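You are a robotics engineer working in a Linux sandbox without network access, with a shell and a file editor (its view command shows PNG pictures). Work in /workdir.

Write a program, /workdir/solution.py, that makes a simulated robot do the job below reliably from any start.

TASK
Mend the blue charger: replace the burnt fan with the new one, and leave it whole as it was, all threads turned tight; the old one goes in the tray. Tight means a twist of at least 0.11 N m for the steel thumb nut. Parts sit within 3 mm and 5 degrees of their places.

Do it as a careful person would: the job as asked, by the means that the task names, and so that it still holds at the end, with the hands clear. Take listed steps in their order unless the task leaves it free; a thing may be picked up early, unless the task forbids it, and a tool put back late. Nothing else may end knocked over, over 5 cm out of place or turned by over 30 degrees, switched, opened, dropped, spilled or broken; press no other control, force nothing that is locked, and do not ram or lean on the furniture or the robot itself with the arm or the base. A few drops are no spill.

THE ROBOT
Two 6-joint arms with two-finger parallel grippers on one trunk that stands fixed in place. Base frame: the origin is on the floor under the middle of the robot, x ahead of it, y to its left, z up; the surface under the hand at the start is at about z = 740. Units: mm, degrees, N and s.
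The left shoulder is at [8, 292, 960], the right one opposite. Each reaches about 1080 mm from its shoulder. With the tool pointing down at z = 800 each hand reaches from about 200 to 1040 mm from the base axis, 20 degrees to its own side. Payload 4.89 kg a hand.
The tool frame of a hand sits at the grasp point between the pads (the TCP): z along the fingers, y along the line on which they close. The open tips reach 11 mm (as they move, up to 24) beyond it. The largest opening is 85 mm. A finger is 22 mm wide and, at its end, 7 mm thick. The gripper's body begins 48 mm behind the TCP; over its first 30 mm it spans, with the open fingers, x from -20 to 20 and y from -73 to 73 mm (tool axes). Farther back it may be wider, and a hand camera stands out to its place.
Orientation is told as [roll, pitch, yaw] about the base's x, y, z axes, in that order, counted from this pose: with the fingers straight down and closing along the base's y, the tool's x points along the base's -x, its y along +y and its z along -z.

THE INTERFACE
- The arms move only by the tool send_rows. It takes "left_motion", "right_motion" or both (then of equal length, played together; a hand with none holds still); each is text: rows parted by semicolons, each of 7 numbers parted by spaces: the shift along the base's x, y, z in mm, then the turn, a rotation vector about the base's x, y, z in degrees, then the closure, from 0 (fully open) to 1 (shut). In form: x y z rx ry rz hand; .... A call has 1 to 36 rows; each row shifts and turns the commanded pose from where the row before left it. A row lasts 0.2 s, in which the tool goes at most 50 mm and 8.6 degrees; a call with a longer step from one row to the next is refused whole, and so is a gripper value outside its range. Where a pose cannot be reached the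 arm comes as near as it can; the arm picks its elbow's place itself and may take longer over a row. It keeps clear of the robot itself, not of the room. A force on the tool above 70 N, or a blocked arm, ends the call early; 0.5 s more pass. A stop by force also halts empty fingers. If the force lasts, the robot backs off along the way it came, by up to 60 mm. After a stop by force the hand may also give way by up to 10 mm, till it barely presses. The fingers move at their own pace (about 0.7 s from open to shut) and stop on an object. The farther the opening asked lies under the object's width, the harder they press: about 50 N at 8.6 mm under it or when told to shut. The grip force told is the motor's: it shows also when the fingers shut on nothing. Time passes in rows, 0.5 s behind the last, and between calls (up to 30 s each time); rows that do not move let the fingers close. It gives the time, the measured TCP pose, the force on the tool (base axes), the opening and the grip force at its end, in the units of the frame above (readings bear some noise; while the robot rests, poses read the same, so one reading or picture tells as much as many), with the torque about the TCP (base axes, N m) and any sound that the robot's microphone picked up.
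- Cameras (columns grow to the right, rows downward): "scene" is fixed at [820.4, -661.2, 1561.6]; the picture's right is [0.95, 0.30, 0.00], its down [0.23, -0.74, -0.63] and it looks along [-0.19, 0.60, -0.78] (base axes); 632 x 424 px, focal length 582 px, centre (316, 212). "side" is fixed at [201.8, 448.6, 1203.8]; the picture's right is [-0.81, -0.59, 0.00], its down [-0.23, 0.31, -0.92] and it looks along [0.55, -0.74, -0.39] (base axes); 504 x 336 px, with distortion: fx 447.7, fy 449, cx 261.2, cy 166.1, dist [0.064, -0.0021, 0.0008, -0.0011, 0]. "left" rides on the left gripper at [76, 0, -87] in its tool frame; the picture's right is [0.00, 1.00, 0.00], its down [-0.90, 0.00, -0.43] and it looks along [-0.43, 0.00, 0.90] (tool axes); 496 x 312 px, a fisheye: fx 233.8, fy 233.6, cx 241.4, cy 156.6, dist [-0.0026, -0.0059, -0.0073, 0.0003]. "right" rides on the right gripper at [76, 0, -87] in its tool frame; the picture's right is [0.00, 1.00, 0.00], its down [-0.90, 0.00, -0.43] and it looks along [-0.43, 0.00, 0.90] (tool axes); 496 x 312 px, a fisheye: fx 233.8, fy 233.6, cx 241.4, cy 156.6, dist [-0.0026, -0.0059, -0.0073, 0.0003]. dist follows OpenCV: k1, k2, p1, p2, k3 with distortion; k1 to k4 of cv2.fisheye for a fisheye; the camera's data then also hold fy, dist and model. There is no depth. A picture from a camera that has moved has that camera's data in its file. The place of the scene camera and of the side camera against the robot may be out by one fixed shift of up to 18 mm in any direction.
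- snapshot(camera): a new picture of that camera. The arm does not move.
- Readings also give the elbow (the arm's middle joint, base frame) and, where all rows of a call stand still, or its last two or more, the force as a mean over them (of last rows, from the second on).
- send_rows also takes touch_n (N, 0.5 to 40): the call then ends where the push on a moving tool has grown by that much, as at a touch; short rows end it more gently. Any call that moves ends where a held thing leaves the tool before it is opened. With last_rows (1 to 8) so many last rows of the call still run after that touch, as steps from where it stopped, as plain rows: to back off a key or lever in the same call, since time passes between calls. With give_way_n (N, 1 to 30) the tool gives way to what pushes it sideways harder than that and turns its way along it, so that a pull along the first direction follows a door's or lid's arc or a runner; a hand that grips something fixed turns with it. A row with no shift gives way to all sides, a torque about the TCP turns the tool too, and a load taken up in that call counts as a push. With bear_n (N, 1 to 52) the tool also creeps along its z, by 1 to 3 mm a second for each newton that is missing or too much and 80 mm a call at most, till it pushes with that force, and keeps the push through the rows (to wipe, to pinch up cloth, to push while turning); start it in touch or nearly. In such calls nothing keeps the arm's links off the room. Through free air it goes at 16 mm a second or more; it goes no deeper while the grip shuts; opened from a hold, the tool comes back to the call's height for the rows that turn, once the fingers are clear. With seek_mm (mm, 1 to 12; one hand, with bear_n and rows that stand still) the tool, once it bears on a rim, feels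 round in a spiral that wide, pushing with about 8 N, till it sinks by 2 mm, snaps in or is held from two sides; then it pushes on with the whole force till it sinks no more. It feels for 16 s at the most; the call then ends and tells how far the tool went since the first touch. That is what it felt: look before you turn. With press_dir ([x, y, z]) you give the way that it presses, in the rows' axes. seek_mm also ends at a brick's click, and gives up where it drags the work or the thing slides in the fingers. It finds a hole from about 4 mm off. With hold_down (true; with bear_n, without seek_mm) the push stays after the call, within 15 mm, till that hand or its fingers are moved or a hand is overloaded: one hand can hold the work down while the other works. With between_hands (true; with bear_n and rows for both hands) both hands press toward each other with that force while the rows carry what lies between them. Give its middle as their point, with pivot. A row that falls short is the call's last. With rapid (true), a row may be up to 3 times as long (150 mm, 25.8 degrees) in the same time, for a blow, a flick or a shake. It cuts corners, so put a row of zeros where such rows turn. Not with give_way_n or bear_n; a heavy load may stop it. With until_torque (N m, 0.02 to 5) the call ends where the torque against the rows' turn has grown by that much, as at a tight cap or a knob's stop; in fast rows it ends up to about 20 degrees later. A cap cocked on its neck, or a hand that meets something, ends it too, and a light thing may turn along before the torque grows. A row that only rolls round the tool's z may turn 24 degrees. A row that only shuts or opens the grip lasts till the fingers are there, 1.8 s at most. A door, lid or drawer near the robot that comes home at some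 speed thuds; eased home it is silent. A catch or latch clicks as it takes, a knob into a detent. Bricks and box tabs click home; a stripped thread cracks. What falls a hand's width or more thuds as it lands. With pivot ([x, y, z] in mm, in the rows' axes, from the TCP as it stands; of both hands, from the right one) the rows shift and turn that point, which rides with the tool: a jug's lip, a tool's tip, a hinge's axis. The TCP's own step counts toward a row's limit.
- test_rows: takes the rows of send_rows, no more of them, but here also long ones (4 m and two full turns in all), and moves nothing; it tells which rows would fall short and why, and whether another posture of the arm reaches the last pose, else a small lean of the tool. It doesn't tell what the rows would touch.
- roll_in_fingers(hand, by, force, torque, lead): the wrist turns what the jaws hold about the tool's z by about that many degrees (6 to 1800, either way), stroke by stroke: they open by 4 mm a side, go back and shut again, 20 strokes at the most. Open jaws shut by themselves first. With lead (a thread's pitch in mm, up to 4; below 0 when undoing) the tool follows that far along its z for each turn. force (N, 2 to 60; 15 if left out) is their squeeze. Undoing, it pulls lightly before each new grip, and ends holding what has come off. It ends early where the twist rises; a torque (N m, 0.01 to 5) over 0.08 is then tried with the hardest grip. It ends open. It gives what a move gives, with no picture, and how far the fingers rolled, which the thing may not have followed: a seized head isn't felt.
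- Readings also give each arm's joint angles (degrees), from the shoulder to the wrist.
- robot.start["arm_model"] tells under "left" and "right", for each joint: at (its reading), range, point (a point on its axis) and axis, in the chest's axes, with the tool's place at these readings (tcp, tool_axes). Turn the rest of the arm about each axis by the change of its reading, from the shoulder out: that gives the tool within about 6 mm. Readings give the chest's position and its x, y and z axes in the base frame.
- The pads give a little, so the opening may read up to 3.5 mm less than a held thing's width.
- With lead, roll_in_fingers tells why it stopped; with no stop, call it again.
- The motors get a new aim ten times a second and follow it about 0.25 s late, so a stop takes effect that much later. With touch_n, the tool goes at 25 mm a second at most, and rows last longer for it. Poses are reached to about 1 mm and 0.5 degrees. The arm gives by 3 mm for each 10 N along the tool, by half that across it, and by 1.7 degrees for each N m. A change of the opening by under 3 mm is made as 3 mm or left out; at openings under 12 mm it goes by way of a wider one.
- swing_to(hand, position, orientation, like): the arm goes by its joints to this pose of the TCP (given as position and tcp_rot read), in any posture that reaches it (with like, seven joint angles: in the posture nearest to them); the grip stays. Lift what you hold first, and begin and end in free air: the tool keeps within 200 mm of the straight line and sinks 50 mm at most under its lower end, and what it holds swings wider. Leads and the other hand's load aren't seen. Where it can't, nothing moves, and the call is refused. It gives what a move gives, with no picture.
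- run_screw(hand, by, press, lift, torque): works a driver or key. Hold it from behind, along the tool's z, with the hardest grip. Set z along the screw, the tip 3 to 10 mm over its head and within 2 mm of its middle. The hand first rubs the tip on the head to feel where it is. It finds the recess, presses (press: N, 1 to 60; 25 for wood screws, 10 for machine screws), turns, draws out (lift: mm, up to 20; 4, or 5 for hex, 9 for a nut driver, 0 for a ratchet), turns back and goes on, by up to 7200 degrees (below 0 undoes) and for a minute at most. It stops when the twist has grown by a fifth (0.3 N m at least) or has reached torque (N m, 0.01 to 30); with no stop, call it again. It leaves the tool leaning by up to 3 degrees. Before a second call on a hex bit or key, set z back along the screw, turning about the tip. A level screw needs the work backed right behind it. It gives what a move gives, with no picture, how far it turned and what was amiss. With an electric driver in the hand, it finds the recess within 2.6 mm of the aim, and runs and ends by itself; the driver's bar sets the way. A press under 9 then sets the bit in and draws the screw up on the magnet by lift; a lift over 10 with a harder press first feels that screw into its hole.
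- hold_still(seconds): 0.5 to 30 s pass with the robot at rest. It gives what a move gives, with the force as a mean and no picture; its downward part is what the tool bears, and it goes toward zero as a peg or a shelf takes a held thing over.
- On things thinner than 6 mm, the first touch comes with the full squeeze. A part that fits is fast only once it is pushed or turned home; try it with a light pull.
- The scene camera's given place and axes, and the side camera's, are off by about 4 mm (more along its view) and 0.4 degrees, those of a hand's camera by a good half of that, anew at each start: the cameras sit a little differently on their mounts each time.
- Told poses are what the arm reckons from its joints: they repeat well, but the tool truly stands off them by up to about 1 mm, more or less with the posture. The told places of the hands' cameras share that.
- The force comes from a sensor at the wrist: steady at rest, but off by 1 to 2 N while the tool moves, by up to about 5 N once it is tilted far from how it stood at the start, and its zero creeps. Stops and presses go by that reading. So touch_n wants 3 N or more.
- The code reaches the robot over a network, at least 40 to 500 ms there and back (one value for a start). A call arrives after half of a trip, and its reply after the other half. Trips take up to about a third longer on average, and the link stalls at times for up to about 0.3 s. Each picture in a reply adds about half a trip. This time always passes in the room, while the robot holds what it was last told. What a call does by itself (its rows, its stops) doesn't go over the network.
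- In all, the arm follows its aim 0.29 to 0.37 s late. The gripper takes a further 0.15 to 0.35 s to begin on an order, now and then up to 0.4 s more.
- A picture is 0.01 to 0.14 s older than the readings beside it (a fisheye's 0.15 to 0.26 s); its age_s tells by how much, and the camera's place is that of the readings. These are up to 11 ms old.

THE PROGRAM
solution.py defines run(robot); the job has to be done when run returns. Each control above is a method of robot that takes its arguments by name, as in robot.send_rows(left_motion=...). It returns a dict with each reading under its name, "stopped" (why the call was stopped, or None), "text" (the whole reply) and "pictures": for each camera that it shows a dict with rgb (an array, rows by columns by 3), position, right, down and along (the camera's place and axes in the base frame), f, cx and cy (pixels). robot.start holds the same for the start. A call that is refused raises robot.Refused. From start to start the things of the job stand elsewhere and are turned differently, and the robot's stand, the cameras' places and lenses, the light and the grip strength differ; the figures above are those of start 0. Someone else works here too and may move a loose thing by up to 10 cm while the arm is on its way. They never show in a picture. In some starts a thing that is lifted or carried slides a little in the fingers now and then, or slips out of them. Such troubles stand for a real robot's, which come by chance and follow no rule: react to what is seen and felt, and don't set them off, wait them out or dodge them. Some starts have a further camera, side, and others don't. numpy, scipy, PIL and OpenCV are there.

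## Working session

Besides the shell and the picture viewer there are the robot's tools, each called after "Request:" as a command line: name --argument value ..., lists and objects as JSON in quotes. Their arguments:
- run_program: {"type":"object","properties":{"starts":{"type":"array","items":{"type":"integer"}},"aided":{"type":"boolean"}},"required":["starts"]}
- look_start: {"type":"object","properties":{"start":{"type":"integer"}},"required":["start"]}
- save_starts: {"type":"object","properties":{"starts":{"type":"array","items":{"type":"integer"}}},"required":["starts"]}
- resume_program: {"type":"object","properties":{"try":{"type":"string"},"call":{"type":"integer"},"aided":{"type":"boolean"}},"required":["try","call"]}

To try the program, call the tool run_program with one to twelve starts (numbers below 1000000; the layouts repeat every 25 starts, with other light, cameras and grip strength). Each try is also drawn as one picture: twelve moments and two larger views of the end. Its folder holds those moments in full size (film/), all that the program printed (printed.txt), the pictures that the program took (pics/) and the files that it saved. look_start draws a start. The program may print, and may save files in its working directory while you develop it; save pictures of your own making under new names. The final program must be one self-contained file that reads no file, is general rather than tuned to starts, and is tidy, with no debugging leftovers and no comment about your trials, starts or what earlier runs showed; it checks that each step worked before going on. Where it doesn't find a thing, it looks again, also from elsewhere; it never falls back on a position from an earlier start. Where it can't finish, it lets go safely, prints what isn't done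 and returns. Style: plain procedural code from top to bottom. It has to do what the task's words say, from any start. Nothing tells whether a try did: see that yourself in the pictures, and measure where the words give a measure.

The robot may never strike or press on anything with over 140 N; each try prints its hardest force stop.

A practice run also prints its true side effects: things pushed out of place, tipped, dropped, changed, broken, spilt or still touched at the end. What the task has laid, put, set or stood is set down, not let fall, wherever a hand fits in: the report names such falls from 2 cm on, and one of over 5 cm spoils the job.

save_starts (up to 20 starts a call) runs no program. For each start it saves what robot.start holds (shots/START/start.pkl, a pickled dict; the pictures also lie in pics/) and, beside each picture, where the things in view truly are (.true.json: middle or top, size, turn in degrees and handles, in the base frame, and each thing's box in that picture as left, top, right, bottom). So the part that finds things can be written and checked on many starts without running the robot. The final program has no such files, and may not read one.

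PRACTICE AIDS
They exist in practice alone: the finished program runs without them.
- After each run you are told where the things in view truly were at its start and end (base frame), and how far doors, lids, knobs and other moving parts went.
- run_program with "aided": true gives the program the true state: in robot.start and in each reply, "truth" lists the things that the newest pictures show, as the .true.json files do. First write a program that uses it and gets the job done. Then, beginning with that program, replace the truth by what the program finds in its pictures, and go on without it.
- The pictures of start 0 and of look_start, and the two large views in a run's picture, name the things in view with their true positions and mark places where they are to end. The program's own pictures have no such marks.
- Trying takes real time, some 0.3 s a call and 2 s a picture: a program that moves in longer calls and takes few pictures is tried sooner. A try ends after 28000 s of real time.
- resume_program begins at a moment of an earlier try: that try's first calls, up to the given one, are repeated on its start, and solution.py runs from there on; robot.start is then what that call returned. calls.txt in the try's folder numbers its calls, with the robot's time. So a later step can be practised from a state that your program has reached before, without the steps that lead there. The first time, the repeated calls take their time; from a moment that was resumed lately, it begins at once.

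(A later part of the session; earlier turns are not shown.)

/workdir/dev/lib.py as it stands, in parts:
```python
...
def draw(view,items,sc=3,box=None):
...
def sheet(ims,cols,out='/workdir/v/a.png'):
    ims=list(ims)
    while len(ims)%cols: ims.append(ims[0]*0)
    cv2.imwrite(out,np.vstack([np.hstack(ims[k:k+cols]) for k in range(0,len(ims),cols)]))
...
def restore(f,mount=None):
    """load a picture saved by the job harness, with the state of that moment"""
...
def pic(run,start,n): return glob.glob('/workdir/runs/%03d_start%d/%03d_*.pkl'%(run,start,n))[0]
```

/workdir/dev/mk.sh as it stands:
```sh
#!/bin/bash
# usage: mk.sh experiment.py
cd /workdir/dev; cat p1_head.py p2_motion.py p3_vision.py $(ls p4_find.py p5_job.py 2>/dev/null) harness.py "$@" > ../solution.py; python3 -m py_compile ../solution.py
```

```bash
cd /workdir/dev; cat p5_job.py
```

```text
# ---------------------------------------------------------------- taking and holding

GRIP_DEPTH = {'old fan': 27.2, 'new fan': 27.2, 'filter': 20.8, 'guard': 20.4, 'nut': 25.5}
ATTEMPTS = 6


def open_width(name):
    return breadth(name) + 12


def seat(name):
    """The pose that a part has in the whole charger."""
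    return compose(state['things']['charger'], flat_pose(*STUDS.get(name, (0, 0)), SEAT_Z[kind(name)] - DECK_Z, 0))


def grip_on(name, part, angle=0):
    """The hand's pose for gripping a part, turned against it by an angle."""
    return turned(raised(part, GRIP_DEPTH[kind(name)]), angle)


def lowest(name, pose):
    """The height of a part's lowest point."""
    return pose[0][2] - breadth(name) / 2 * np.abs(pose[1][2, :2]).sum()


def hand_for(target):
    """The hand's pose that brings the held part to a target."""
    hand = within_reach(compose(target, inverse(state['grip'])))
    part = compose(hand, state['grip'])
    return hand[0] + np.r_[(target[0] - part[0])[:2], target[0][2] - lowest(state['held'], part)], hand[1]


def shut_on(robot, name):
    set_fingers(robot, 0)
    if not -4 < state['width'] - breadth(name) < 2.5:
        raise Failed('the fingers missed the %s' % name)


def grasp(robot, name, hand):
    """Lower the open fingers round a part from just above, and shut them."""
    line_up(robot, raised(hand, height(name) + 8))
    if feel(robot, aim_at_height(hand[0][2] + state['aim'][0][2] - state['hand'][0][2]), 3, 5):
        raise Failed('the fingers met something beside the %s' % name)
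    shut_on(robot, name)


def hold(name, grip):
    """Note that a part has left its place, and how it sits in the hand."""
    state.update(held=name, grip=grip)
    state['things'].pop(name, None)
    for parts in (state['stack'], state['nuts']):
        if name in parts:
            parts.remove(name)


def release(robot):
    name, state['held'] = state['held'], None
    set_fingers(robot, open_width(name))


def measure_grip(robot):
    """See how the held part sits in the fingers now. Gives the view."""
    name, hand, view = state['held'], state['hand'], look(robot)
    model, boxes, view['boxes'] = HELD_MODELS[kind(name)], view['boxes'], []
    quarter = 90 * round(yaw_of(state['grip']) / 90)
    pose = compose(hand, flat_pose(state['grip'][0][0] * (kind(name) == 'nut'), 0, -GRIP_DEPTH[kind(name)], 0))
    if kind(name) == 'nut':
        pose, score = best_match(view, model, pose, [0, 0, np.arange(-9, 4, 0.5), 0, 0, 0])
        pose, share = fit_edges(view, model, pose, [0, 0.3, 1, 0, 0, 0], reaches=(2, 2))
    else:
        pose, score = best_match(view, model, pose, [range(-8, 9), [-0.8, 0, 0.8], range(-10, 5), 0, range(-12, 13, 3), 0])
        pose, share = fit_edges(view, model, pose, [2, 1, 2, 0.5, 3, 1])
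        grip = relative(hand, pose)
        if tilt_of(grip) < 1.2:
            pose, share = fit_edges(view, model, compose(hand, flat_pose(*grip[0], yaw_of(grip))), [2, 1, 2, 0, 0, 1])
    log('grip', name, relative(hand, pose), tilt_of(relative(hand, pose)), score, share)
    if score < 0.6 or share < 0.3:
        raise Failed('the %s does not sit right in the fingers' % name)
    state['grip'] = turned(relative(hand, pose), quarter)
    view['boxes'] = boxes
    return view


def check_unmoved(view, name):
    pose = measure(view, name, state['things'][name])
    if pose is None or apart(pose, state['things'][name]) > 3:
        raise Failed('the %s has moved' % name)


def pick_up(robot, name):
    """Pick a loose part up, with a grip that also suits its place on the charger."""
    (find_fan if name.endswith('fan') else find)(robot, name)

    def worth(angle):
        at_seat = 0 if kind(name) == 'nut' else merit(grip_on(name, seat(name), angle), breadth(name), 'charger')
        return merit(grip_on(name, state['things'][name], angle), open_width(name), name) + at_seat

    angle = max(range(0, 360, {'nut': 30, 'filter': 90, 'guard': 90}.get(kind(name), 180)), key=worth)
    set_fingers(robot, open_width(name))
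    move_there = travel
    for _ in range(4):
        guess = state['things'][name]
        move_there(robot, raised(grip_on(name, guess, angle), height(name) + 17))
        part, move_there = measure(look(robot), name, guess), go
        if part is None:
            raise Failed('the %s has moved' % name)
        state['things'][name] = part
        if apart(part, guess) < 2.5:
            break
    grasp(robot, name, grip_on(name, part, angle))
    grip = relative(state['hand'], part)
    hold(name, flat_pose(grip[0][0], 0, grip[0][2], 0 if kind(name) == 'nut' else -angle))
    rise(robot)


def lift_off(robot, name):
    """Draw the topmost part up off the studs."""
    angle = max((0, 180), key=lambda angle: merit(grip_on(name, seat(name), angle), open_width(name), 'charger'))
    find_studs(robot, yaw_of(seat(name)) + angle)
    part = seat(name)
    set_fingers(robot, open_width(name))
    travel(robot, raised(grip_on(name, part, angle), STUD_Z - part[0][2] + 15))
    check_unmoved(look(robot), 'charger')
    grasp(robot, name, grip_on(name, part, angle))
    hold(name, relative(grip_on(name, part, angle), part))
    if feel(robot, raised(state['aim'], STUD_Z + 6 - part[0][2]), 3, 25):
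        raise Failed('the %s sticks on the studs' % name)
    rise(robot)


def regrip(robot, nut, wrist):
    """Open, turn the wrist back to this angle, and shut on the nut again."""
    set_fingers(robot, breadth(nut) + 9)
    roll(robot, state['wrist'] - wrist, 23.5)
    settle(robot, within_reach(flat_pose(*seat(nut)[0][:2], state['hand'][0][2], yaw_of(state['hand']))), 0.5)
    shut_on(robot, nut)


def comes_free(robot):
    """Pull lightly at the gripped nut. If its thread holds it, go back."""
    before = state['aim']
    held_fast = feel(robot, raised(before, 10), 1, 4)
    log('pull', held_fast)
    if held_fast:
        move(robot, before)
    return not held_fast


def unscrew(robot, nut):
    """Turn a nut off its stud, stroke by stroke, and lift it."""
    find_studs(robot, yaw_of(with_wrist(seat(nut), WRIST_LIMIT)))
    hand = with_wrist(grip_on(nut, seat(nut)), WRIST_LIMIT)
    set_fingers(robot, open_width(nut))
    travel(robot, raised(hand, 25))
    check_unmoved(look(robot), 'charger')
    grasp(robot, nut, hand)
    for stroke in range(14):
        if stroke:
            regrip(robot, nut, WRIST_LIMIT)
        roll(robot, state['wrist'] + WRIST_LIMIT, 20 if stroke else 10, PITCH * (stroke < 7))
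        if stroke >= 6 and comes_free(robot):
            hold(nut, flat_pose(0, 0, -GRIP_DEPTH['nut'], 0))
            rise(robot)
            return
    raise Failed('the %s does not come off' % nut)


def take(robot, name):
    (unscrew if name in state['nuts'] else lift_off if name in state['stack'] else pick_up)(robot, name)


# ---------------------------------------------------------------- putting down

def set_down(robot, target):
    """Lower the held part till it stands at the target, and let go."""
    name = state['held']
    travel(robot, raised(hand_for(target), TRAVEL_Z - hand_for(target)[0][2]))
    measure_grip(robot)
    hand = hand_for(target)
    go(robot, raised(hand, TRAVEL_Z - hand[0][2]))
    touched = feel(robot, raised(hand, 9), 5, 7) or feel(robot, raised(hand, -9), 1.5, 3.5)
    measure_grip(robot)
    part = compose(state['hand'], state['grip'])
    log('down', name, touched, part, lowest(name, part))
    if not touched or abs(lowest(name, part) - target[0][2]) > 5:
        raise Failed('the %s did not come to stand' % name)
    release(robot)
    state['things'][name] = flat_pose(*part[0][:2], target[0][2], yaw_of(part))
    rise(robot)


def park(robot, name):
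    """Set the held part down on a free piece of the mat near the charger."""
    points, free = area_grid(MAT_Z), state['bare'].copy()
    for other, pose in state['things'].items():
        free &= (np.abs(local(pose, points)[..., :2]) - BOXES[kind(other)][1][:2]).max(-1) > (20 if other == 'new fan' else 8)
    room = CELL * cv2.distanceTransform(free.astype(np.uint8), cv2.DIST_L2, 5)
    from_charger, from_shoulder = (np.linalg.norm((points - point)[..., :2], axis=-1)
                                   for point in (state['things']['charger'][0], state['shoulder']))
    worth = np.minimum(room, 42 + breadth(name) / 2) - 0.1 * from_charger - 0.3 * np.maximum(0, from_shoulder - 820)
    spot = points[np.unravel_index(np.where(free, worth, -np.inf).argmax(), worth.shape)]
    target = max((flat_pose(*spot, yaw) for yaw in range(0, 360, 15)),
                 key=lambda pose: merit(compose(pose, inverse(state['grip'])), open_width(name)))
    log('park', name, target, float(room[np.unravel_index(np.where(free, worth, -np.inf).argmax(), worth.shape)]))
    state['bare'] &= np.linalg.norm((points - spot)[..., :2], axis=-1) > 20
    set_down(robot, target)


def check_in_tray(robot, name):
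    find(robot, 'tray')
    find(robot, name)
    if np.abs(local(state['things']['tray'], state['things'][name][0])[:2]).max() > 28:
        raise Failed('the %s is not in the tray' % name)


def put_in_tray(robot, name):
    """Set the held fan down in the middle of the tray, with the fingers along its longer side."""
    find(robot, 'tray')
    floor = raised(state['things']['tray'], TRAY_Z - MAT_Z)
    target = max((compose(turned(floor, angle), flat_pose(-4.5, 0, 0, 0)) for angle in (0, 180)),
                 key=lambda pose: merit(hand_for(pose), open_width(name), 'tray'))
    set_down(robot, target)
    check_in_tray(robot, name)


def onto_studs(robot, target, depth):
    """Bring the held part over the studs' tips, and lower it onto them by this depth."""
    over = raised(target, STUD_Z + 4.5 - target[0][2])
    travel(robot, raised(hand_for(over), 14))
    check_unmoved(measure_grip(robot), 'charger')
    line_up(robot, hand_for(over))
    start = state['hand'][0][2]
    touched = feel(robot, raised(state['aim'], -4.5 - depth), 1.2, 3)
    log('tips', touched, start - state['hand'][0][2] - 4.5)
    return touched


def seek_studs(robot):
    send(robot, [np.zeros(6)] * 2, bear_n=8, seek_mm=3)
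    state['aim'] = state['hand']
    log('seek', state['hand'])


def held_height(robot):
    measure_grip(robot)
    return compose(state['hand'], state['grip'])[0][2]


def slide_on(robot, name):
    """Slide the held part down the studs, press it home and let go."""
    find_studs(robot, yaw_of(seat(name)) - yaw_of(state['grip']))
    if onto_studs(robot, seat(name), 7) and feel(robot, raised(state['aim'], -6), 1, 7):
        seek_studs(robot)
    home = SEAT_Z[name] - state['grip'][0][2]
    if state['hand'][0][2] > home + 4:
        feel(robot, aim_at_height(home + 2), 2.5, 8)
    touched = feel(robot, aim_at_height(home - 8), 1, 12 if name == 'new fan' else 6)
    view, near, part = look(robot), np.arange(-2, 2.1, 0.5), compose(state['hand'], state['grip'])
    view['boxes'] = []
    yaw = yaw_of(part) + wrap(yaw_of(seat(name)) - yaw_of(part), 90)
    pose, score = best_match(view, STACK_MODELS[name], flat_pose(*part[0][:2], DECK_Z, yaw),
                             [near, near, np.arange(-2, 12, 0.5), 0, 0, (-0.7, 0, 0.7)])
    log('home', name, touched, state['hand'][0][2] - home, pose[0][2] - DECK_Z, score)
    if not touched or score < 0.6 or pose[0][2] > DECK_Z + 2.5:
        raise Failed('the %s did not go home' % name)
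    release(robot)
    state['stack'].append(name)
    rise(robot)
    if not on_studs(robot, name):
        raise Failed('the %s does not sit on the studs' % name)


def screw_on(robot, nut):
    """Set the held nut on its stud, turn it down and make it tight."""
    find_studs(robot, yaw_of(with_wrist(seat(nut), -WRIST_LIMIT)))
    touched = onto_studs(robot, with_wrist(seat(nut), -WRIST_LIMIT), 10)
    if touched and held_height(robot) > STUD_Z - 2:
        seek_studs(robot)
    z = held_height(robot)
    log('nut on', touched, z)
    if not touched or not SEAT_Z['nut'] + 1.5 < z < STUD_Z - 1.5:
        raise Failed('the %s did not find its stud' % nut)
    state['held'] = None
    state['nuts'].append(nut)
    move(robot, raised(state['aim'], -1))
    total = 0
    for stroke in range(12):
        if stroke:
            regrip(robot, nut, -WRIST_LIMIT)
        before = state['wrist']
        seated = roll(robot, before - WRIST_LIMIT, 20 if total < 1500 else 12, PITCH, until_torque=0.09)
        total += state['wrist'] - before
        log('stroke', total, seated)
        if seated:
            break
        if stroke == 1 and comes_free(robot):
            hold(nut, flat_pose(0, 0, -GRIP_DEPTH['nut'], 0))
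            raise Failed('the thread of the %s did not catch' % nut)
    if not seated or total < 1200:
        raise Failed('the %s did not run down its thread' % nut)
    tighten(robot, nut)
    set_fingers(robot, open_width(nut))
    rise(robot)


def tighten(robot, nut):
    """Turn a seated nut till a fresh grip meets well over the twist asked for at once."""
    for _ in range(4):
        regrip(robot, nut, 0)
        stopped = roll(robot, -100, 3, until_torque=0.22)
        log('tighten', stopped, state['wrist'])
        regrip(robot, nut, 0)
        firm = roll(robot, -16, 2, until_torque=0.14)
        log('firm', firm, state['wrist'])
        if firm:
            roll(robot, -12, 2)
            return
    raise Failed('the %s does not get tight' % nut)


# ---------------------------------------------------------------- the job

def on_studs(robot, name):
    """Look whether a part sits on the studs."""
    view = find(robot, 'charger')
    if kind(name) != 'nut':
        return fit_stack(view, name)[1] > 0.6
    charger = state['things']['charger'] = fit_stack(view, 'guard')[0]
    pose, score = best_match(view, LOOSE_MODELS['nut'], seat(name), [[-0.7, 0, 0.7], [-0.7, 0, 0.7], np.arange(-1, 7, 0.5), 0, 0, 0])
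    log('nut there', name, relative(charger, pose), score)
    return score > 0.55


def recover(robot, name):
    """After a mishap, get the hand clear and see where the part is."""
    state['aim'] = state['hand']
    if state['held'] and is_gripped(name):
        rise(robot)
        return
    state['held'], fell_at = None, state['hand'][0]
    set_fingers(robot, max(open_width(name), min(FULLY_OPEN, state['width'] + 8)))
    rise(robot)
    parts = state['nuts'] if kind(name) == 'nut' else state['stack']
    if name not in state['things']:
        if name not in parts:
            parts.append(name)
        if not on_studs(robot, name):
            parts.remove(name)
            state['things'][name] = flat_pose(*fell_at[:2], MAT_Z, 0)


def bring(robot, name, put):
    """Take a part from wherever it is and put it, trying again after a mishap."""
    for attempt in range(ATTEMPTS):
        try:
            if attempt:
                recover(robot, name)
            if not state['held']:
                take(robot, name)
            put(robot, name)
            return
        except (Failed, robot.Refused) as trouble:
            print('Mishap: %s.' % trouble)
    raise Failed('the %s could not be brought to its place' % name)


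def let_go(robot):
    """Set down what the hand holds, and get clear of the work."""
    state['aim'] = state['hand']
    try:
        if state['held']:
            park(robot, state['held'])
    except (Failed, robot.Refused):
        state['held'] = None
        feel(robot, aim_at_height(MAT_Z + 12), 2, 4)
    state['held'] = None
    set_fingers(robot, min(FULLY_OPEN, state['width'] + 12))
    move(robot, within_reach(aim_at_height(max(state['aim'][0][2], 1000))))


STEPS = (
    ('nut 1', park, 'take off the first nut'),
    ('nut 2', park, 'take off the second nut'),
    ('guard', park, 'take off the guard'),
    ('filter', park, 'take off the filter'),
    ('old fan', put_in_tray, 'put the burnt fan in the tray'),
    ('new fan', slide_on, 'fit the new fan'),
    ('filter', slide_on, 'put the filter back'),
    ('guard', slide_on, 'put the guard back'),
    ('nut 1', screw_on, 'screw the first nut tight'),
    ('nut 2', screw_on, 'screw the second nut tight'),
)


def run(robot):
    start = robot.start
    state.clear()
    state.update(opening=FULLY_OPEN, mount=np.zeros(6), held=None, things={},
                 stack=['old fan', 'filter', 'guard'], nuts=list(STUDS),
                 shoulder=start['chest position'] + np.array(start['arm_model']['right']['point'][0]) @ start['chest axes'])
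    note(start)
    done = 0
    try:
        park_left_arm(robot)
        survey(robot)
        calibrate(robot)
        for name, put, _ in STEPS:
            bring(robot, name, put)
            done += 1
            log('DONE', done)
        if not all(on_studs(robot, name) for name in ('guard', *STUDS)):
            raise Failed('the charger does not look whole')
        check_in_tray(robot, 'old fan')
        print('Done: the new fan is in, both nuts are tight and the burnt fan is in the tray.')
    except (Failed, robot.Refused) as trouble:
        print('Stopped: %s. Not done: %s.' % (trouble, ', '.join(words for _, _, words in STEPS[done:]) or 'the last check'))
    let_go(robot)
```

```bash
cd /workdir/dev; cat harness.py lib.py look.py mkres.py
```

```text
# ---- development harness
import pickle, sys
_n = [0]
_look = look
def look(robot):
    view = _look(robot)
    _n[0] += 1
    pickle.dump(dict(pic=view['picture'], read={k: v for k, v in state['reply'].items() if k not in ('pictures', 'truth', 'arm_model')}, truth=state['reply'].get('truth'),
                     state={k: v for k, v in state.items() if k not in ('reply', 'bare', 'area')}, maps={k: np.packbits(state[k]) for k in ('bare', 'area') if k in state}),
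                open('%03d_%s.pkl' % (_n[0], sys._getframe(1).f_code.co_name), 'wb'))
    return view
def fmt(x):
    if isinstance(x, tuple) and len(x) == 2 and hasattr(x[0], 'shape'): return '(%.1f %.1f %.1f | %.1f)' % (*x[0], yaw_of(x))
    if isinstance(x, float): return '%.2f' % x
    return str(x)
_calls = [0]
_note = note
def note(reply):
    _calls[0] += 1
    if reply.get('sound') or (reply.get('stopped') and 'changed' not in reply['stopped'] and 'torque grew' not in reply['stopped']):
        state['reply'] = reply
        log('!!', reply.get('sound'), (reply.get('stopped') or '')[:200], reply['right_position'], reply['right_force'], reply['right_grip_width'])
    return _note(reply)
def log(*a):
    with open('log.txt', 'a') as f:
        f.write('%4.0fs c%d p%d %s\n' % (state['reply']['clock'], _calls[0] - 1 + _n[0], _n[0], ' '.join(fmt(x) for x in a)))
_print = print
def print(*a):
    log('PRINT', *a); _print(*a)
np.set_printoptions(precision=2, suppress=True, linewidth=200)
import pickle,glob,os
_d=os.path.dirname(os.path.abspath(__file__))
for f in ['p1_head.py','p2_motion.py','p3_vision.py','p4_find.py','p5_job.py']:
    if os.path.exists(_d+'/'+f): exec(compile(open(_d+'/'+f).read(),f,'exec'))
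np.set_printoptions(precision=2,suppress=True,linewidth=200)
def load(f,mount=np.zeros(6)):
    d=pickle.load(open(f,'rb')); r=d['read']
    tool=(np.array(r['right_position']),Rotation.from_euler('xyz',r['right_tcp_rot'],degrees=True).as_matrix()@TOOL_DOWN)
    v=make_view(d['pic'],tool,r['right_grip_width'],mount); v['truth']=d.get('truth'); v['tag']=d.get('tag'); v['extra']=d
    return v
def draw(view,items,sc=3,box=None):
    im=cv2.resize((255*(view['rgb'][...,::-1]/255)**0.75).astype(np.uint8),None,fx=sc,fy=sc,interpolation=cv2.INTER_CUBIC)
    for model,pose,boxes in items:
        m=match_edges(view,model,pose,2,boxes)
        if not len(m[0]): continue
        e=misses(view,pose,m); uv=project(view,place(pose,m[0][:,:3]))
        for u,x,s in zip(uv,e,m[3]):
            cv2.circle(im,tuple(int(round(t)) for t in (u+0.5)*sc-0.5),1,(0,255,0) if abs(x)<0.8 and s>2 else (0,0,255),-1)
    if box: im=im[box[1]*sc:box[3]*sc,box[0]*sc:box[2]*sc]
    return np.ascontiguousarray(im)
def sheet(ims,cols,out='/workdir/v/a.png'):
    ims=list(ims)
    while len(ims)%cols: ims.append(ims[0]*0)
    cv2.imwrite(out,np.vstack([np.hstack(ims[k:k+cols]) for k in range(0,len(ims),cols)]))
LOG=[]
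def fmt(x):
    if isinstance(x,tuple) and len(x)==2 and hasattr(x[0],'shape'): return '(%.1f %.1f %.1f | %.1f)'%(*x[0],yaw_of(x))
    if isinstance(x,float): return '%.2f'%x
    return str(x)
def log(*a): LOG.append(a)
def last(): return ' '.join(fmt(x) for x in LOG[-1])
state.update(held=None,things={},stack=['old fan','filter','guard'],nuts=['nut 1','nut 2'],shoulder=np.array([60.,-420,960]))
def restore(f,mount=None):
    """load a picture saved by the job harness, with the state of that moment"""
    d=pickle.load(open(f,'rb')); state.update(d['state']); state['reply']=d['read']
    for k,m in d['maps'].items(): state[k]=np.unpackbits(m)[:361*361].reshape(361,361).astype(bool)
    v=load(f,state['mount'] if mount is None else mount)
    if state['held']:
        low, high = BOXES[kind(state['held'])]
        v['boxes'].append((compose(state['hand'], state['grip']), np.subtract(low, (4, 1, 5)), np.add(high, (4, 1, 1))))
    return v
def pic(run,start,n): return glob.glob('/workdir/runs/%03d_start%d/%03d_*.pkl'%(run,start,n))[0]
from lib import *
import sys
# usage: look.py run start n n n ... ; crops round the hand unless -f
full='-f' in sys.argv; a=[x for x in sys.argv[1:] if x!='-f']
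ims=[]
for x in a:
    r,s,n=map(int,x.split(':')); v=restore(pic(r,s,n)); im=draw(v,[],1 if full and len(a)>4 else 2 if full else 2,None if full else (121,50,361,290))
    cv2.putText(im,x,(5,20),0,0.6,(0,255,255),2); ims.append(im)
sheet(ims,3 if not full or len(a)>4 else 2)
import sys,pickle,base64,glob,subprocess,zlib
# usage: mkres.py run start picture body.py  -> solution.py that restores the state of that picture and runs body(robot)
r,s,n=map(int,sys.argv[1:4])
d=pickle.load(open(glob.glob('/workdir/runs/%03d_start%d/%03d_*.pkl'%(r,s,n))[0],'rb'))
blob=base64.b64encode(zlib.compress(pickle.dumps(dict(state=d['state'],read=d['read'],maps=d['maps'])))).decode()
open('/tmp/exp.py','w').write('''
import base64, zlib
def run(robot):
    d = pickle.loads(zlib.decompress(base64.b64decode(%r)))
    state.clear(); state.update(d['state']); state['reply'] = d['read']
    for k, m in d['maps'].items(): state[k] = np.unpackbits(m)[:361*361].reshape(361, 361).astype(bool)
    body(robot)
'''%blob+open(sys.argv[4]).read())
subprocess.run(['./mk.sh','/tmp/exp.py'])
```

```bash
cd /workdir/dev; ./mk.sh; ls /workdir /workdir/runs | head -80; python3 look.py 19:201:21 19:206:44 19:211:30 17:109:55 19:203:54 19:212:54 -f; cat ../runs/019_start211/log.txt | sed -n 1,200p | cut -c1-160 | tail -60
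```

```text
/workdir:
__pycache__
dev
pics
runs
shots
solution.py
start0
v

/workdir/runs:
003_start0
004_start0
005_start0
006_start0
007_start0
008_start0
009_start26
009_start27
009_start28
009_start29
010_start25
010_start30
010_start31
010_start32
010_start34
010_start35
010_start36
010_start40
010_start42
010_start43
010_start47
010_start49
011_start0
012_start0
013_start0
014_start0
015_start100
015_start105
015_start124
016_start101
016_start113
016_start115
016_start130
016_start149
017_start109
017_start126
017_start138
017_start140
017_start155
017_start174
018_start109
019_start201
019_start202
019_start203
019_start204
019_start206
019_start207
019_start208
019_start210
019_start211
019_start212
019_start214
019_start216
020_start211
021_start211
022_start211
  34s c21 p10 fit [0.17 0.3  0.21 0.01 0.01 0.03] 0.22
  34s c21 p10 mount [ 0.06 -0.92  6.64 -0.21  0.02  0.06] (848.6 -61.2 798.0 | -118.2) True
  47s c23 p11 measure charger (848.5 -61.6 798.0 | -118.2) 0.98 0.95
  47s c23 p11 stack guard (848.6 -61.6 798.0 | -118.1) 0.98
  52s c27 p12 measure charger (848.7 -61.3 798.0 | -118.1) 0.98 0.97
 154s c70 p12 pull False
 155s c71 p12 park nut 1 (747.5 -12.5 742.0 | -15.0) 50.45
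 161s c73 p13 grip nut 1 (-0.0 0.1 -25.4 | 0.0) 0.00 1.00 0.65
 172s c77 p14 grip nut 1 (-0.0 0.2 -24.8 | 0.0) 0.00 1.00 0.75
 172s c77 p14 down nut 1 True (747.8 -12.5 741.4 | -14.8) 741.32
 175s c79 p14 DONE 1
 180s c81 p15 measure charger (848.6 -61.5 798.0 | -118.0) 0.98 0.91
 180s c81 p15 stack guard (848.7 -61.5 798.0 | -118.0) 0.98
 184s c85 p16 measure charger (848.5 -61.4 798.0 | -117.7) 0.97 0.90
 276s c120 p16 pull False
 277s c121 p16 park nut 2 (712.5 -75.0 742.0 | 135.0) 51.93
 280s c123 p17 grip nut 2 (-0.0 -0.0 -25.7 | 0.0) 0.00 1.00 0.60
 290s c127 p18 grip nut 2 (-0.0 -0.2 -24.8 | -0.0) 0.00 1.00 0.60
 290s c127 p18 down nut 2 True (711.7 -75.0 741.8 | 134.8) 741.78
 294s c129 p18 DONE 2
 297s c131 p19 measure charger (848.5 -61.0 798.0 | -118.1) 0.99 0.98
 297s c131 p19 stack guard (848.4 -61.5 798.0 | -118.1) 0.97
 302s c135 p20 measure charger (848.3 -61.5 798.0 | -118.1) 0.96 0.81
 312s c140 p20 park guard (762.5 -207.5 742.0 | -120.0) 72.50
 314s c142 p21 grip guard (0.4 0.1 -19.9 | 0.1) 0.00 1.00 1.00
 324s c146 p22 grip guard (-0.6 0.2 -20.0 | 0.0) 0.00 1.00 1.00
 324s c146 p22 down guard True (762.5 -208.2 743.3 | -120.2) 743.23
 328s c148 p22 DONE 3
 331s c150 p23 measure charger (847.5 -61.5 798.0 | -118.2) 0.98 1.00
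 331s c150 p23 stack filter (847.4 -61.7 798.0 | -118.3) 1.00
 335s c154 p24 measure charger (848.3 -61.9 798.0 | -118.1) 0.97 0.83
 352s c164 p24 park filter (722.5 70.0 742.0 | -120.0) 66.48
 354s c165 p24 !! None stopped in row 6 (right hand): the held thing left the tool; the commanded pose is now the measured one [722.2, 70.8, 905.2] [0.1, 0.8, 0
 354s c165 p24 PRINT Mishap: the filter slipped out of the fingers.
 359s c168 p25 measure charger (848.2 -61.4 798.0 | -118.2) 0.98 0.85
 359s c168 p25 stack filter (847.5 -61.0 798.0 | -119.1) 0.52
 361s c170 p26 measure filter (727.2 79.0 742.0 | -2.0) 0.19 0.39
 361s c170 p26 search filter (722.5 92.5 742.0 | 36.0) 0.79
 364s c172 p27 measure filter (721.7 94.0 742.0 | 34.2) 0.96 1.00
 369s c176 p28 measure filter (721.2 94.1 742.0 | 34.1) 0.91 0.99
 376s c180 p28 park filter (705.0 -140.0 742.0 | 60.0) 45.98
 379s c181 p28 !! None stopped in row 7 (right hand): the held thing left the tool; the commanded pose is now the measured one [704.8, -140.7, 904.9] [-0.2, 0.4
 379s c181 p28 PRINT Mishap: the filter slipped out of the fingers.
 382s c184 p29 measure charger (848.5 -61.2 798.0 | -118.2) 0.98 0.92
 382s c184 p29 stack filter (847.9 -60.8 798.0 | -119.0) 0.52
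 385s c186 p30 measure filter (713.8 -138.5 742.0 | -0.8) 0.12 0.16
 385s c186 p30 search filter (730.0 -107.5 742.0 | 66.0) 0.56
 388s c188 p31 measure filter (728.5 -107.9 742.0 | 65.3) 0.77 0.48
 392s c192 p32 measure filter (728.5 -107.8 742.0 | 63.4) 0.50 0.35
 392s c192 p32 PRINT Mishap: the filter has moved.
 397s c196 p33 measure filter (728.2 -108.0 742.0 | 65.1) 0.81 0.50
 405s c200 p34 measure filter (732.6 -106.4 742.0 | 59.5) 0.56 0.47
 405s c200 p34 PRINT Mishap: the filter has moved.
 410s c204 p35 measure filter (729.8 -107.2 742.0 | 63.0) 0.74 0.62
 415s c208 p36 measure filter (732.4 -106.6 742.0 | 60.4) 0.56 0.47
 415s c208 p36 PRINT Mishap: the filter has moved.
 420s c212 p37 measure filter (729.2 -106.9 742.0 | 63.1) 0.74 0.68
 424s c216 p38 measure filter (732.2 -106.7 742.0 | 60.2) 0.53 0.46
 424s c216 p38 PRINT Mishap: the filter has moved.
 424s c216 p38 PRINT Stopped: the filter could not be brought to its place. Not done: take off the filter, put the burnt fan in the tray, fit the new fan, put t
```

View /workdir/v/a.png

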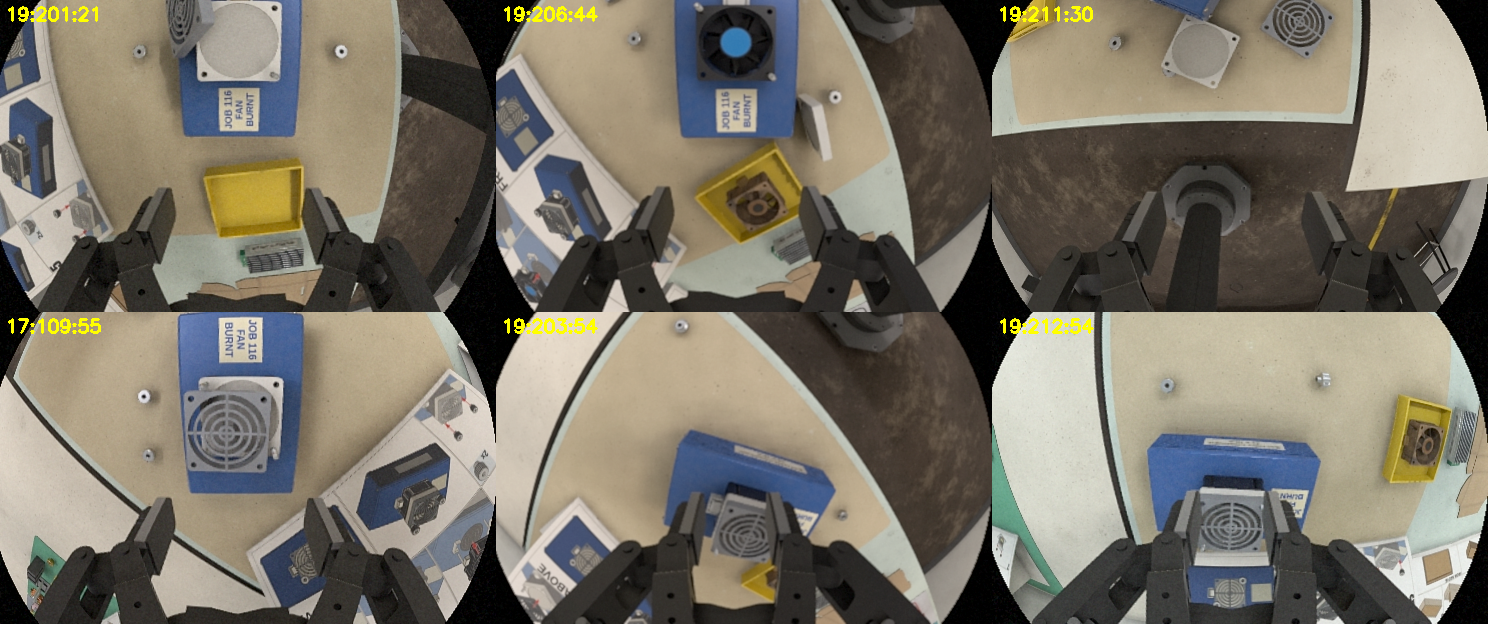

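View /workdir/start0/pics/000_scene.png

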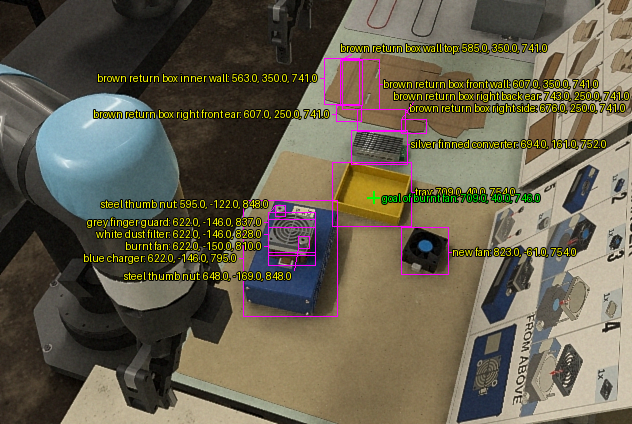

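```bash
cd /workdir/runs; for d in 01[5679]_start*; do echo "$d: $(grep -E ' grip (old|new|guard|filter)' $d/log.txt | sed -E 's/.* grip ([a-z ]+) \(([-0-9.]+) ([-0-9.]+) ([-0-9.]+) \| [-0-9.]+\) ([0-9.]+).*/\1:\4/' | sed 's/ fan//; s/filter/F/; s/guard/G/' | tr '\n' ' ') $(grep -c slipped $d/log.txt)"; done; ls 019_start214/*.pkl | sed 's/.*\///' | tr '\n' ' '; grep -n -E "Mishap|guard" 019_start214/log.txt | cut -c1-150
```

```text
015_start100:  0
015_start105:  0
015_start124:  0
016_start101: G:-20.0 G:-20.2 F:-20.8 F:-20.7 old:-27.1 old:-27.1 new:-26.8 new:-27.3 F:-20.7 F:-20.8 F:-20.7 G:-20.4 G:-20.1 G:-20.7 G:-20.5 G:-20.5 G:-26.6 G:-19.6 G:-19.9 G:-20.0  0
016_start113: G:-19.0 G:-19.3 F:-20.9 F:-21.4 old:-27.1 old:-26.9 new:-27.1 new:-27.4 new:-27.1 new:-27.6 new:-27.5 new:-27.1 new:-27.3 new:-27.2  0
016_start115: G:-20.4 G:-20.1 F:-21.5 F:-21.5 old:-27.1 old:-27.0 new:-28.1 new:-28.1 F:-19.4 F:-19.4 F:-19.5 F:-19.9 F:-20.0 F:-19.9 F:-20.3 F:-20.0  0
016_start130: G:-20.4 G:-20.1 F:-21.5 F:-21.0 old:-26.6 old:-26.9 new:-28.0 new:-31.4 F:-20.1 F:-20.7 G:-20.8 G:-33.0 G:-35.6 G:-36.2 G:-35.1 G:-37.3 G:-41.5  0
016_start149: G:-20.1 G:-19.9 F:-20.6 F:-20.8 old:-27.1 old:-27.1 new:-27.1 new:-27.0 F:-20.5 F:-20.8 G:-20.0 G:-20.1 G:-19.8 G:-20.3 G:-20.3 G:-30.0 G:-25.3 G:-19.2 G:-19.6  0
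017_start109: G:-19.9 G:-20.2 F:-20.1 F:-20.0 old:-27.3 old:-27.0 new:-27.8 F:-20.9 G:-19.9  1
017_start126: G:-20.3 G:-20.1 F:-21.5 F:-21.4 old:-28.2 old:-28.0 new:-27.4 F:-21.9 G:-19.7  0
017_start138: G:-20.1 G:-20.1 F:-20.5 F:-20.5 old:-28.0 old:-28.2 new:-27.7 F:-20.9 G:-20.6  0
017_start140: G:-20.0 G:-19.7 F:-22.0 F:-21.9 old:-27.4 old:-27.3 new:-27.7 F:-19.9 F:-20.4 G:-20.5  0
017_start155: G:-19.9 G:-19.7 F:-21.0 F:-21.1 old:-27.1 old:-26.9 new:-27.6 F:-20.4 G:-20.4  0
017_start174: G:-19.0 G:-19.0 F:-21.4 F:-21.3 old:-27.0 old:-27.1 new:-26.6 F:-21.0 G:-19.9  0
019_start201:  1
019_start202: G:-20.0 G:-20.1 F:-20.9 F:-20.9 old:-26.9 old:-27.0 new:-27.1 F:-21.0 G:-19.7  0
019_start203: G:-20.5 G:-20.6 F:-20.6 F:-21.1 old:-27.1 old:-27.4 new:-27.6 F:-20.9 G:-19.8  0
019_start204: G:-19.5 G:-19.6 F:-21.3 F:-21.2 old:-27.6 old:-28.0 new:-27.9 F:-20.7 G:-19.8  0
019_start206: G:-20.2 G:-20.0 F:-21.4 F:-21.1 old:-30.8 old:-30.6 new:-33.8  1
019_start207: G:-20.5 G:-20.5 F:-20.8 F:-20.7 old:-27.3 old:-27.5 new:-28.2 F:-20.9 G:-20.6  0
019_start208: G:-20.1 G:-20.2 F:-21.2 F:-21.2 old:-28.0 old:-27.5 new:-27.5 F:-20.9 G:-20.1  0
019_start210: G:-20.4 G:-20.2 F:-20.8 F:-20.7 old:-27.8 old:-27.5 new:-27.4 F:-21.2 G:-20.3  0
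019_start211: G:-19.9 G:-20.0  2
019_start212: G:-20.2 G:-20.2 F:-20.4 F:-20.4 old:-34.1 old:-34.1 new:-33.9 F:-25.5 G:-20.4  0
019_start214: G:-19.6 G:-20.1 F:-21.4 F:-21.4 old:-28.4 old:-28.2 new:-33.0 F:-21.8 G:-24.2  1
019_start216: G:-20.0 G:-19.9 F:-21.4 F:-21.1 old:-28.3 old:-28.2 new:-26.8 F:-21.3 G:-19.4  0
001_survey.pkl 002_survey.pkl 003_confirm.pkl 004_confirm.pkl 005_calibrate.pkl 006_calibrate.pkl 007_calibrate.pkl 008_calibrate.pkl 009_calibrate.pkl 010_calibrate.pkl 011_confirm.pkl 012_unscrew.pkl 013_measure_grip.pkl 014_measure_grip.pkl 015_confirm.pkl 016_unscrew.pkl 017_measure_grip.pkl 018_measure_grip.pkl 019_confirm.pkl 020_lift_off.pkl 021_confirm.pkl 022_confirm.pkl 023_confirm.pkl 024_pick_up.pkl 025_measure_grip.pkl 026_measure_grip.pkl 027_confirm.pkl 028_lift_off.pkl 029_measure_grip.pkl 030_measure_grip.pkl 031_confirm.pkl 032_lift_off.pkl 033_confirm.pkl 034_measure_grip.pkl 035_measure_grip.pkl 036_confirm.pkl 037_confirm.pkl 038_confirm.pkl 039_pick_up.pkl 040_confirm.pkl 041_measure_grip.pkl 042_slide_on.pkl 043_confirm.pkl 044_confirm.pkl 045_pick_up.pkl 046_confirm.pkl 047_measure_grip.pkl 048_slide_on.pkl 049_confirm.pkl 050_confirm.pkl 051_pick_up.pkl 052_confirm.pkl 053_measure_grip.pkl 054_slide_on.pkl 055_confirm.pkl 056_confirm.pkl 057_pick_up.pkl 058_confirm.pkl 059_measure_grip.pkl 060_measure_grip.pkl 061_measure_grip.pkl 062_confirm.pkl 063_pick_up.pkl 064_confirm.pkl 065_measure_grip.pkl 066_measure_grip.pkl 067_measure_grip.pkl 068_confirm.pkl 069_confirm.pkl 070_unscrew.pkl 071_confirm.pkl 072_measure_grip.pkl 073_measure_grip.pkl 074_measure_grip.pkl 075_confirm.pkl 10:  47s c23 p11 stack guard (680.1 -177.5 798.0 | -107.5) 0.98
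19: 172s c78 p15 stack guard (679.9 -177.5 798.0 | -107.4) 0.98
28: 288s c127 p19 stack guard (679.6 -177.8 798.0 | -107.8) 0.95
30: 302s c136 p20 park guard (580.0 -55.0 742.0 | -165.0) 70.91
32: 304s c137 p20 PRINT Mishap: the guard slipped out of the fingers.
34: 308s c140 p21 stack guard (679.5 -177.3 798.0 | -107.7) 0.04
35: 311s c142 p22 measure guard (599.1 -68.4 742.0 | 5.0) 0.43 0.51
36: 311s c142 p22 search guard (595.0 -65.0 742.0 | 84.0) 0.80
37: 313s c144 p23 measure guard (596.2 -65.0 742.0 | 86.8) 0.80 0.97
38: 317s c148 p24 measure guard (596.2 -65.0 742.0 | 86.8) 0.89 0.96
39: 330s c157 p24 park guard (770.0 -295.0 742.0 | 90.0) 59.43
40: 333s c159 p25 grip guard (-0.3 0.4 -19.6 | -0.0) 0.00 0.98 1.00
41: 343s c163 p26 grip guard (-0.1 0.4 -20.1 | 0.1) 0.00 0.99 1.00
42: 343s c163 p26 down guard True (770.0 -295.2 742.8 | 89.8) 742.82
85: 528s c289 p50 measure guard (770.5 -295.7 742.0 | 89.9) 0.81 0.99
86: 534s c293 p51 measure guard (770.7 -295.5 742.0 | 90.0) 0.89 0.90
89: 555s c307 p53 grip guard (-1.2 -0.0 -24.2 | -0.1) 0.00 1.00 0.99
92: 569s c317 p54 home guard True 1.04 -2.00 0.69
94: 575s c321 p55 stack guard (680.0 -177.1 798.0 | -107.5) 0.61
99: 598s c338 p58 stack guard (680.2 -177.4 798.0 | -107.6) 0.65
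125: 798s c436 p64 stack guard (679.2 -176.9 798.0 | -107.5) 0.63
137: 848s c460 p67 PRINT Mishap: the nut 2 did not run down its thread.
139: 852s c464 p68 stack guard (679.3 -176.7 798.0 | -107.5) 0.55
142: 857s c466 p69 stack guard (679.2 -176.5 798.0 | -107.4) 0.59
146: 954s c508 p71 stack guard (679.4 -177.0 798.0 | -107.4) 0.60
165:1066s c561 p75 stack guard (679.3 -177.1 798.0 | -107.4) 0.56
```

```bash
cd /workdir/dev; cat > t30.py <<'E'
from lib import *
ims=[]
for r,s,n in [(19,214,24),(19,214,25),(19,214,53),(19,214,54),(19,202,21),(19,202,25),(19,211,28),(19,211,32)]:
    v=restore(pic(r,s,n)); im=draw(v,[],3,(171,90,311,230)); cv2.putText(im,'%d:%d'%(s,n),(5,20),0,0.6,(0,255,255),2); ims.append(im)
sheet(ims,4)
E
python3 t30.py; cat ../shots/0/pics/*scene*.true.json | head -c 3000
```

```text
{"time_s": 0.0, "things": [{"name": "blue charger", "centre": [622.0, -146.0, 795.0], "size": [176.0, 108.0, 108.0], "yaw": -86.0, "tilt": 0, "foot_top_z": [742.0, 849.0], "box": [243, 200, 337, 316]}, {"name": "new fan", "centre": [823.0, -61.0, 754.0], "size": [69.0, 60.0, 25.0], "yaw": -100.0, "tilt": 0, "foot_top_z": [742.0, 767.0], "box": [401, 227, 448, 274]}, {"name": "white dust filter", "centre": [622.0, -146.0, 828.0], "size": [60.0, 60.0, 10.0], "yaw": -86.0, "tilt": 0, "foot_top_z": [823.0, 833.0], "box": [268, 219, 315, 255]}, {"name": "grey finger guard", "centre": [622.0, -146.0, 837.0], "size": [60.0, 60.0, 9.0], "yaw": -86.0, "tilt": 0, "foot_top_z": [833.0, 842.0], "box": [268, 212, 315, 252]}, {"name": "steel thumb nut", "centre": [595.0, -122.0, 848.0], "size": [16.0, 16.0, 14.0], "yaw": -86.0, "tilt": 0, "foot_top_z": [841.0, 855.0], "box": [275, 205, 285, 216]}, {"name": "steel thumb nut", "centre": [648.0, -169.0, 848.0], "size": [16.0, 16.0, 14.0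], "yaw": -86.0, "tilt": 0, "foot_top_z": [841.0, 855.0], "box": [298, 236, 309, 248]}, {"name": "burnt fan", "centre": [622.0, -150.0, 810.0], "size": [69.0, 60.0, 25.0], "yaw": -86.0, "tilt": 0, "foot_top_z": [798.0, 823.0], "box": [268, 227, 315, 265]}, {"name": "tray", "top": [709.0, 40.0, 746.0], "size": [94.0, 110.0], "yaw": -90.0}, {"name": "silver finned converter", "centre": [694.0, 161.0, 752.0], "size": [102.0, 50.0, 24.0], "yaw": 3.0, "tilt": 0, "foot_top_z": [740.0, 764.0], "box": [351, 130, 407, 164]}, {"name": "tray", "centre": [709.0, 40.0, 754.0], "size": [104.0, 120.0, 24.0], "yaw": -90.0, "tilt": 0, "foot_top_z": [742.0, 766.0], "box": [332, 162, 411, 226]}, {"name": "brown return box right front ear", "centre": [607.0, 250.0, 741.0], "handles": [[589.0, 254.0, 741.0]], "moves": "turns", "axis": [0.0, 1.0, 0.0], "pivot": [630.0, 249.0, 741.0], "now": -0.0, "shut_open": [90.0, 0.0], "box": [336, 105, 361, 121]}, {"name": "brown return box right side", "centre": [676.0, 250.0, 741.0], "moves": "turns", "axis": [-1.0, 0.0, 0.0], "pivot": [676.0, 269.0, 741.0], "now": 0.0, "shut_open": [90.0, 0.0], "box": [357, 109, 405, 131]}, {"name": "brown return box right back ear", "centre": [743.0, 250.0, 741.0], "handles": [[759.0, 254.0, 741.0]], "moves": "turns", "axis": [0.0, -1.0, 0.0], "pivot": [721.0, 249.0, 741.0], "now": 0.0, "shut_open": [90.0, 0.0], "box": [401, 119, 426, 133]}, {"name": "brown return box inner wall", "centre": [563.0, 350.0, 741.0], "handles": [[552.0, 350.0, 741.0]], "moves": "turns", "axis": [0.0, 1.0, 0.0], "pivot": [582.0, 350.0, 741.0], "now": 0.0, "shut_open": [90.0, 0.0], "box": [324, 58, 359, 104]}, {"name": "brown return box wall top", "centre": [585.0, 350.0, 741.0], "moves": "turns", "axis": [0.0, 1.0, 0.0], "pivot": [589.0, 350.0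, 741.0], "now": -0.0, "shut_open": [90.0, 0.0], "box": [340, 60, 362, 105]}, {"name": "brown return box front wall", "centre": [607.0, 350.0, 741.0], "moves": "turns", "axis": [0.0, 1.0, 0.0], "pivot": [627.0, 
```

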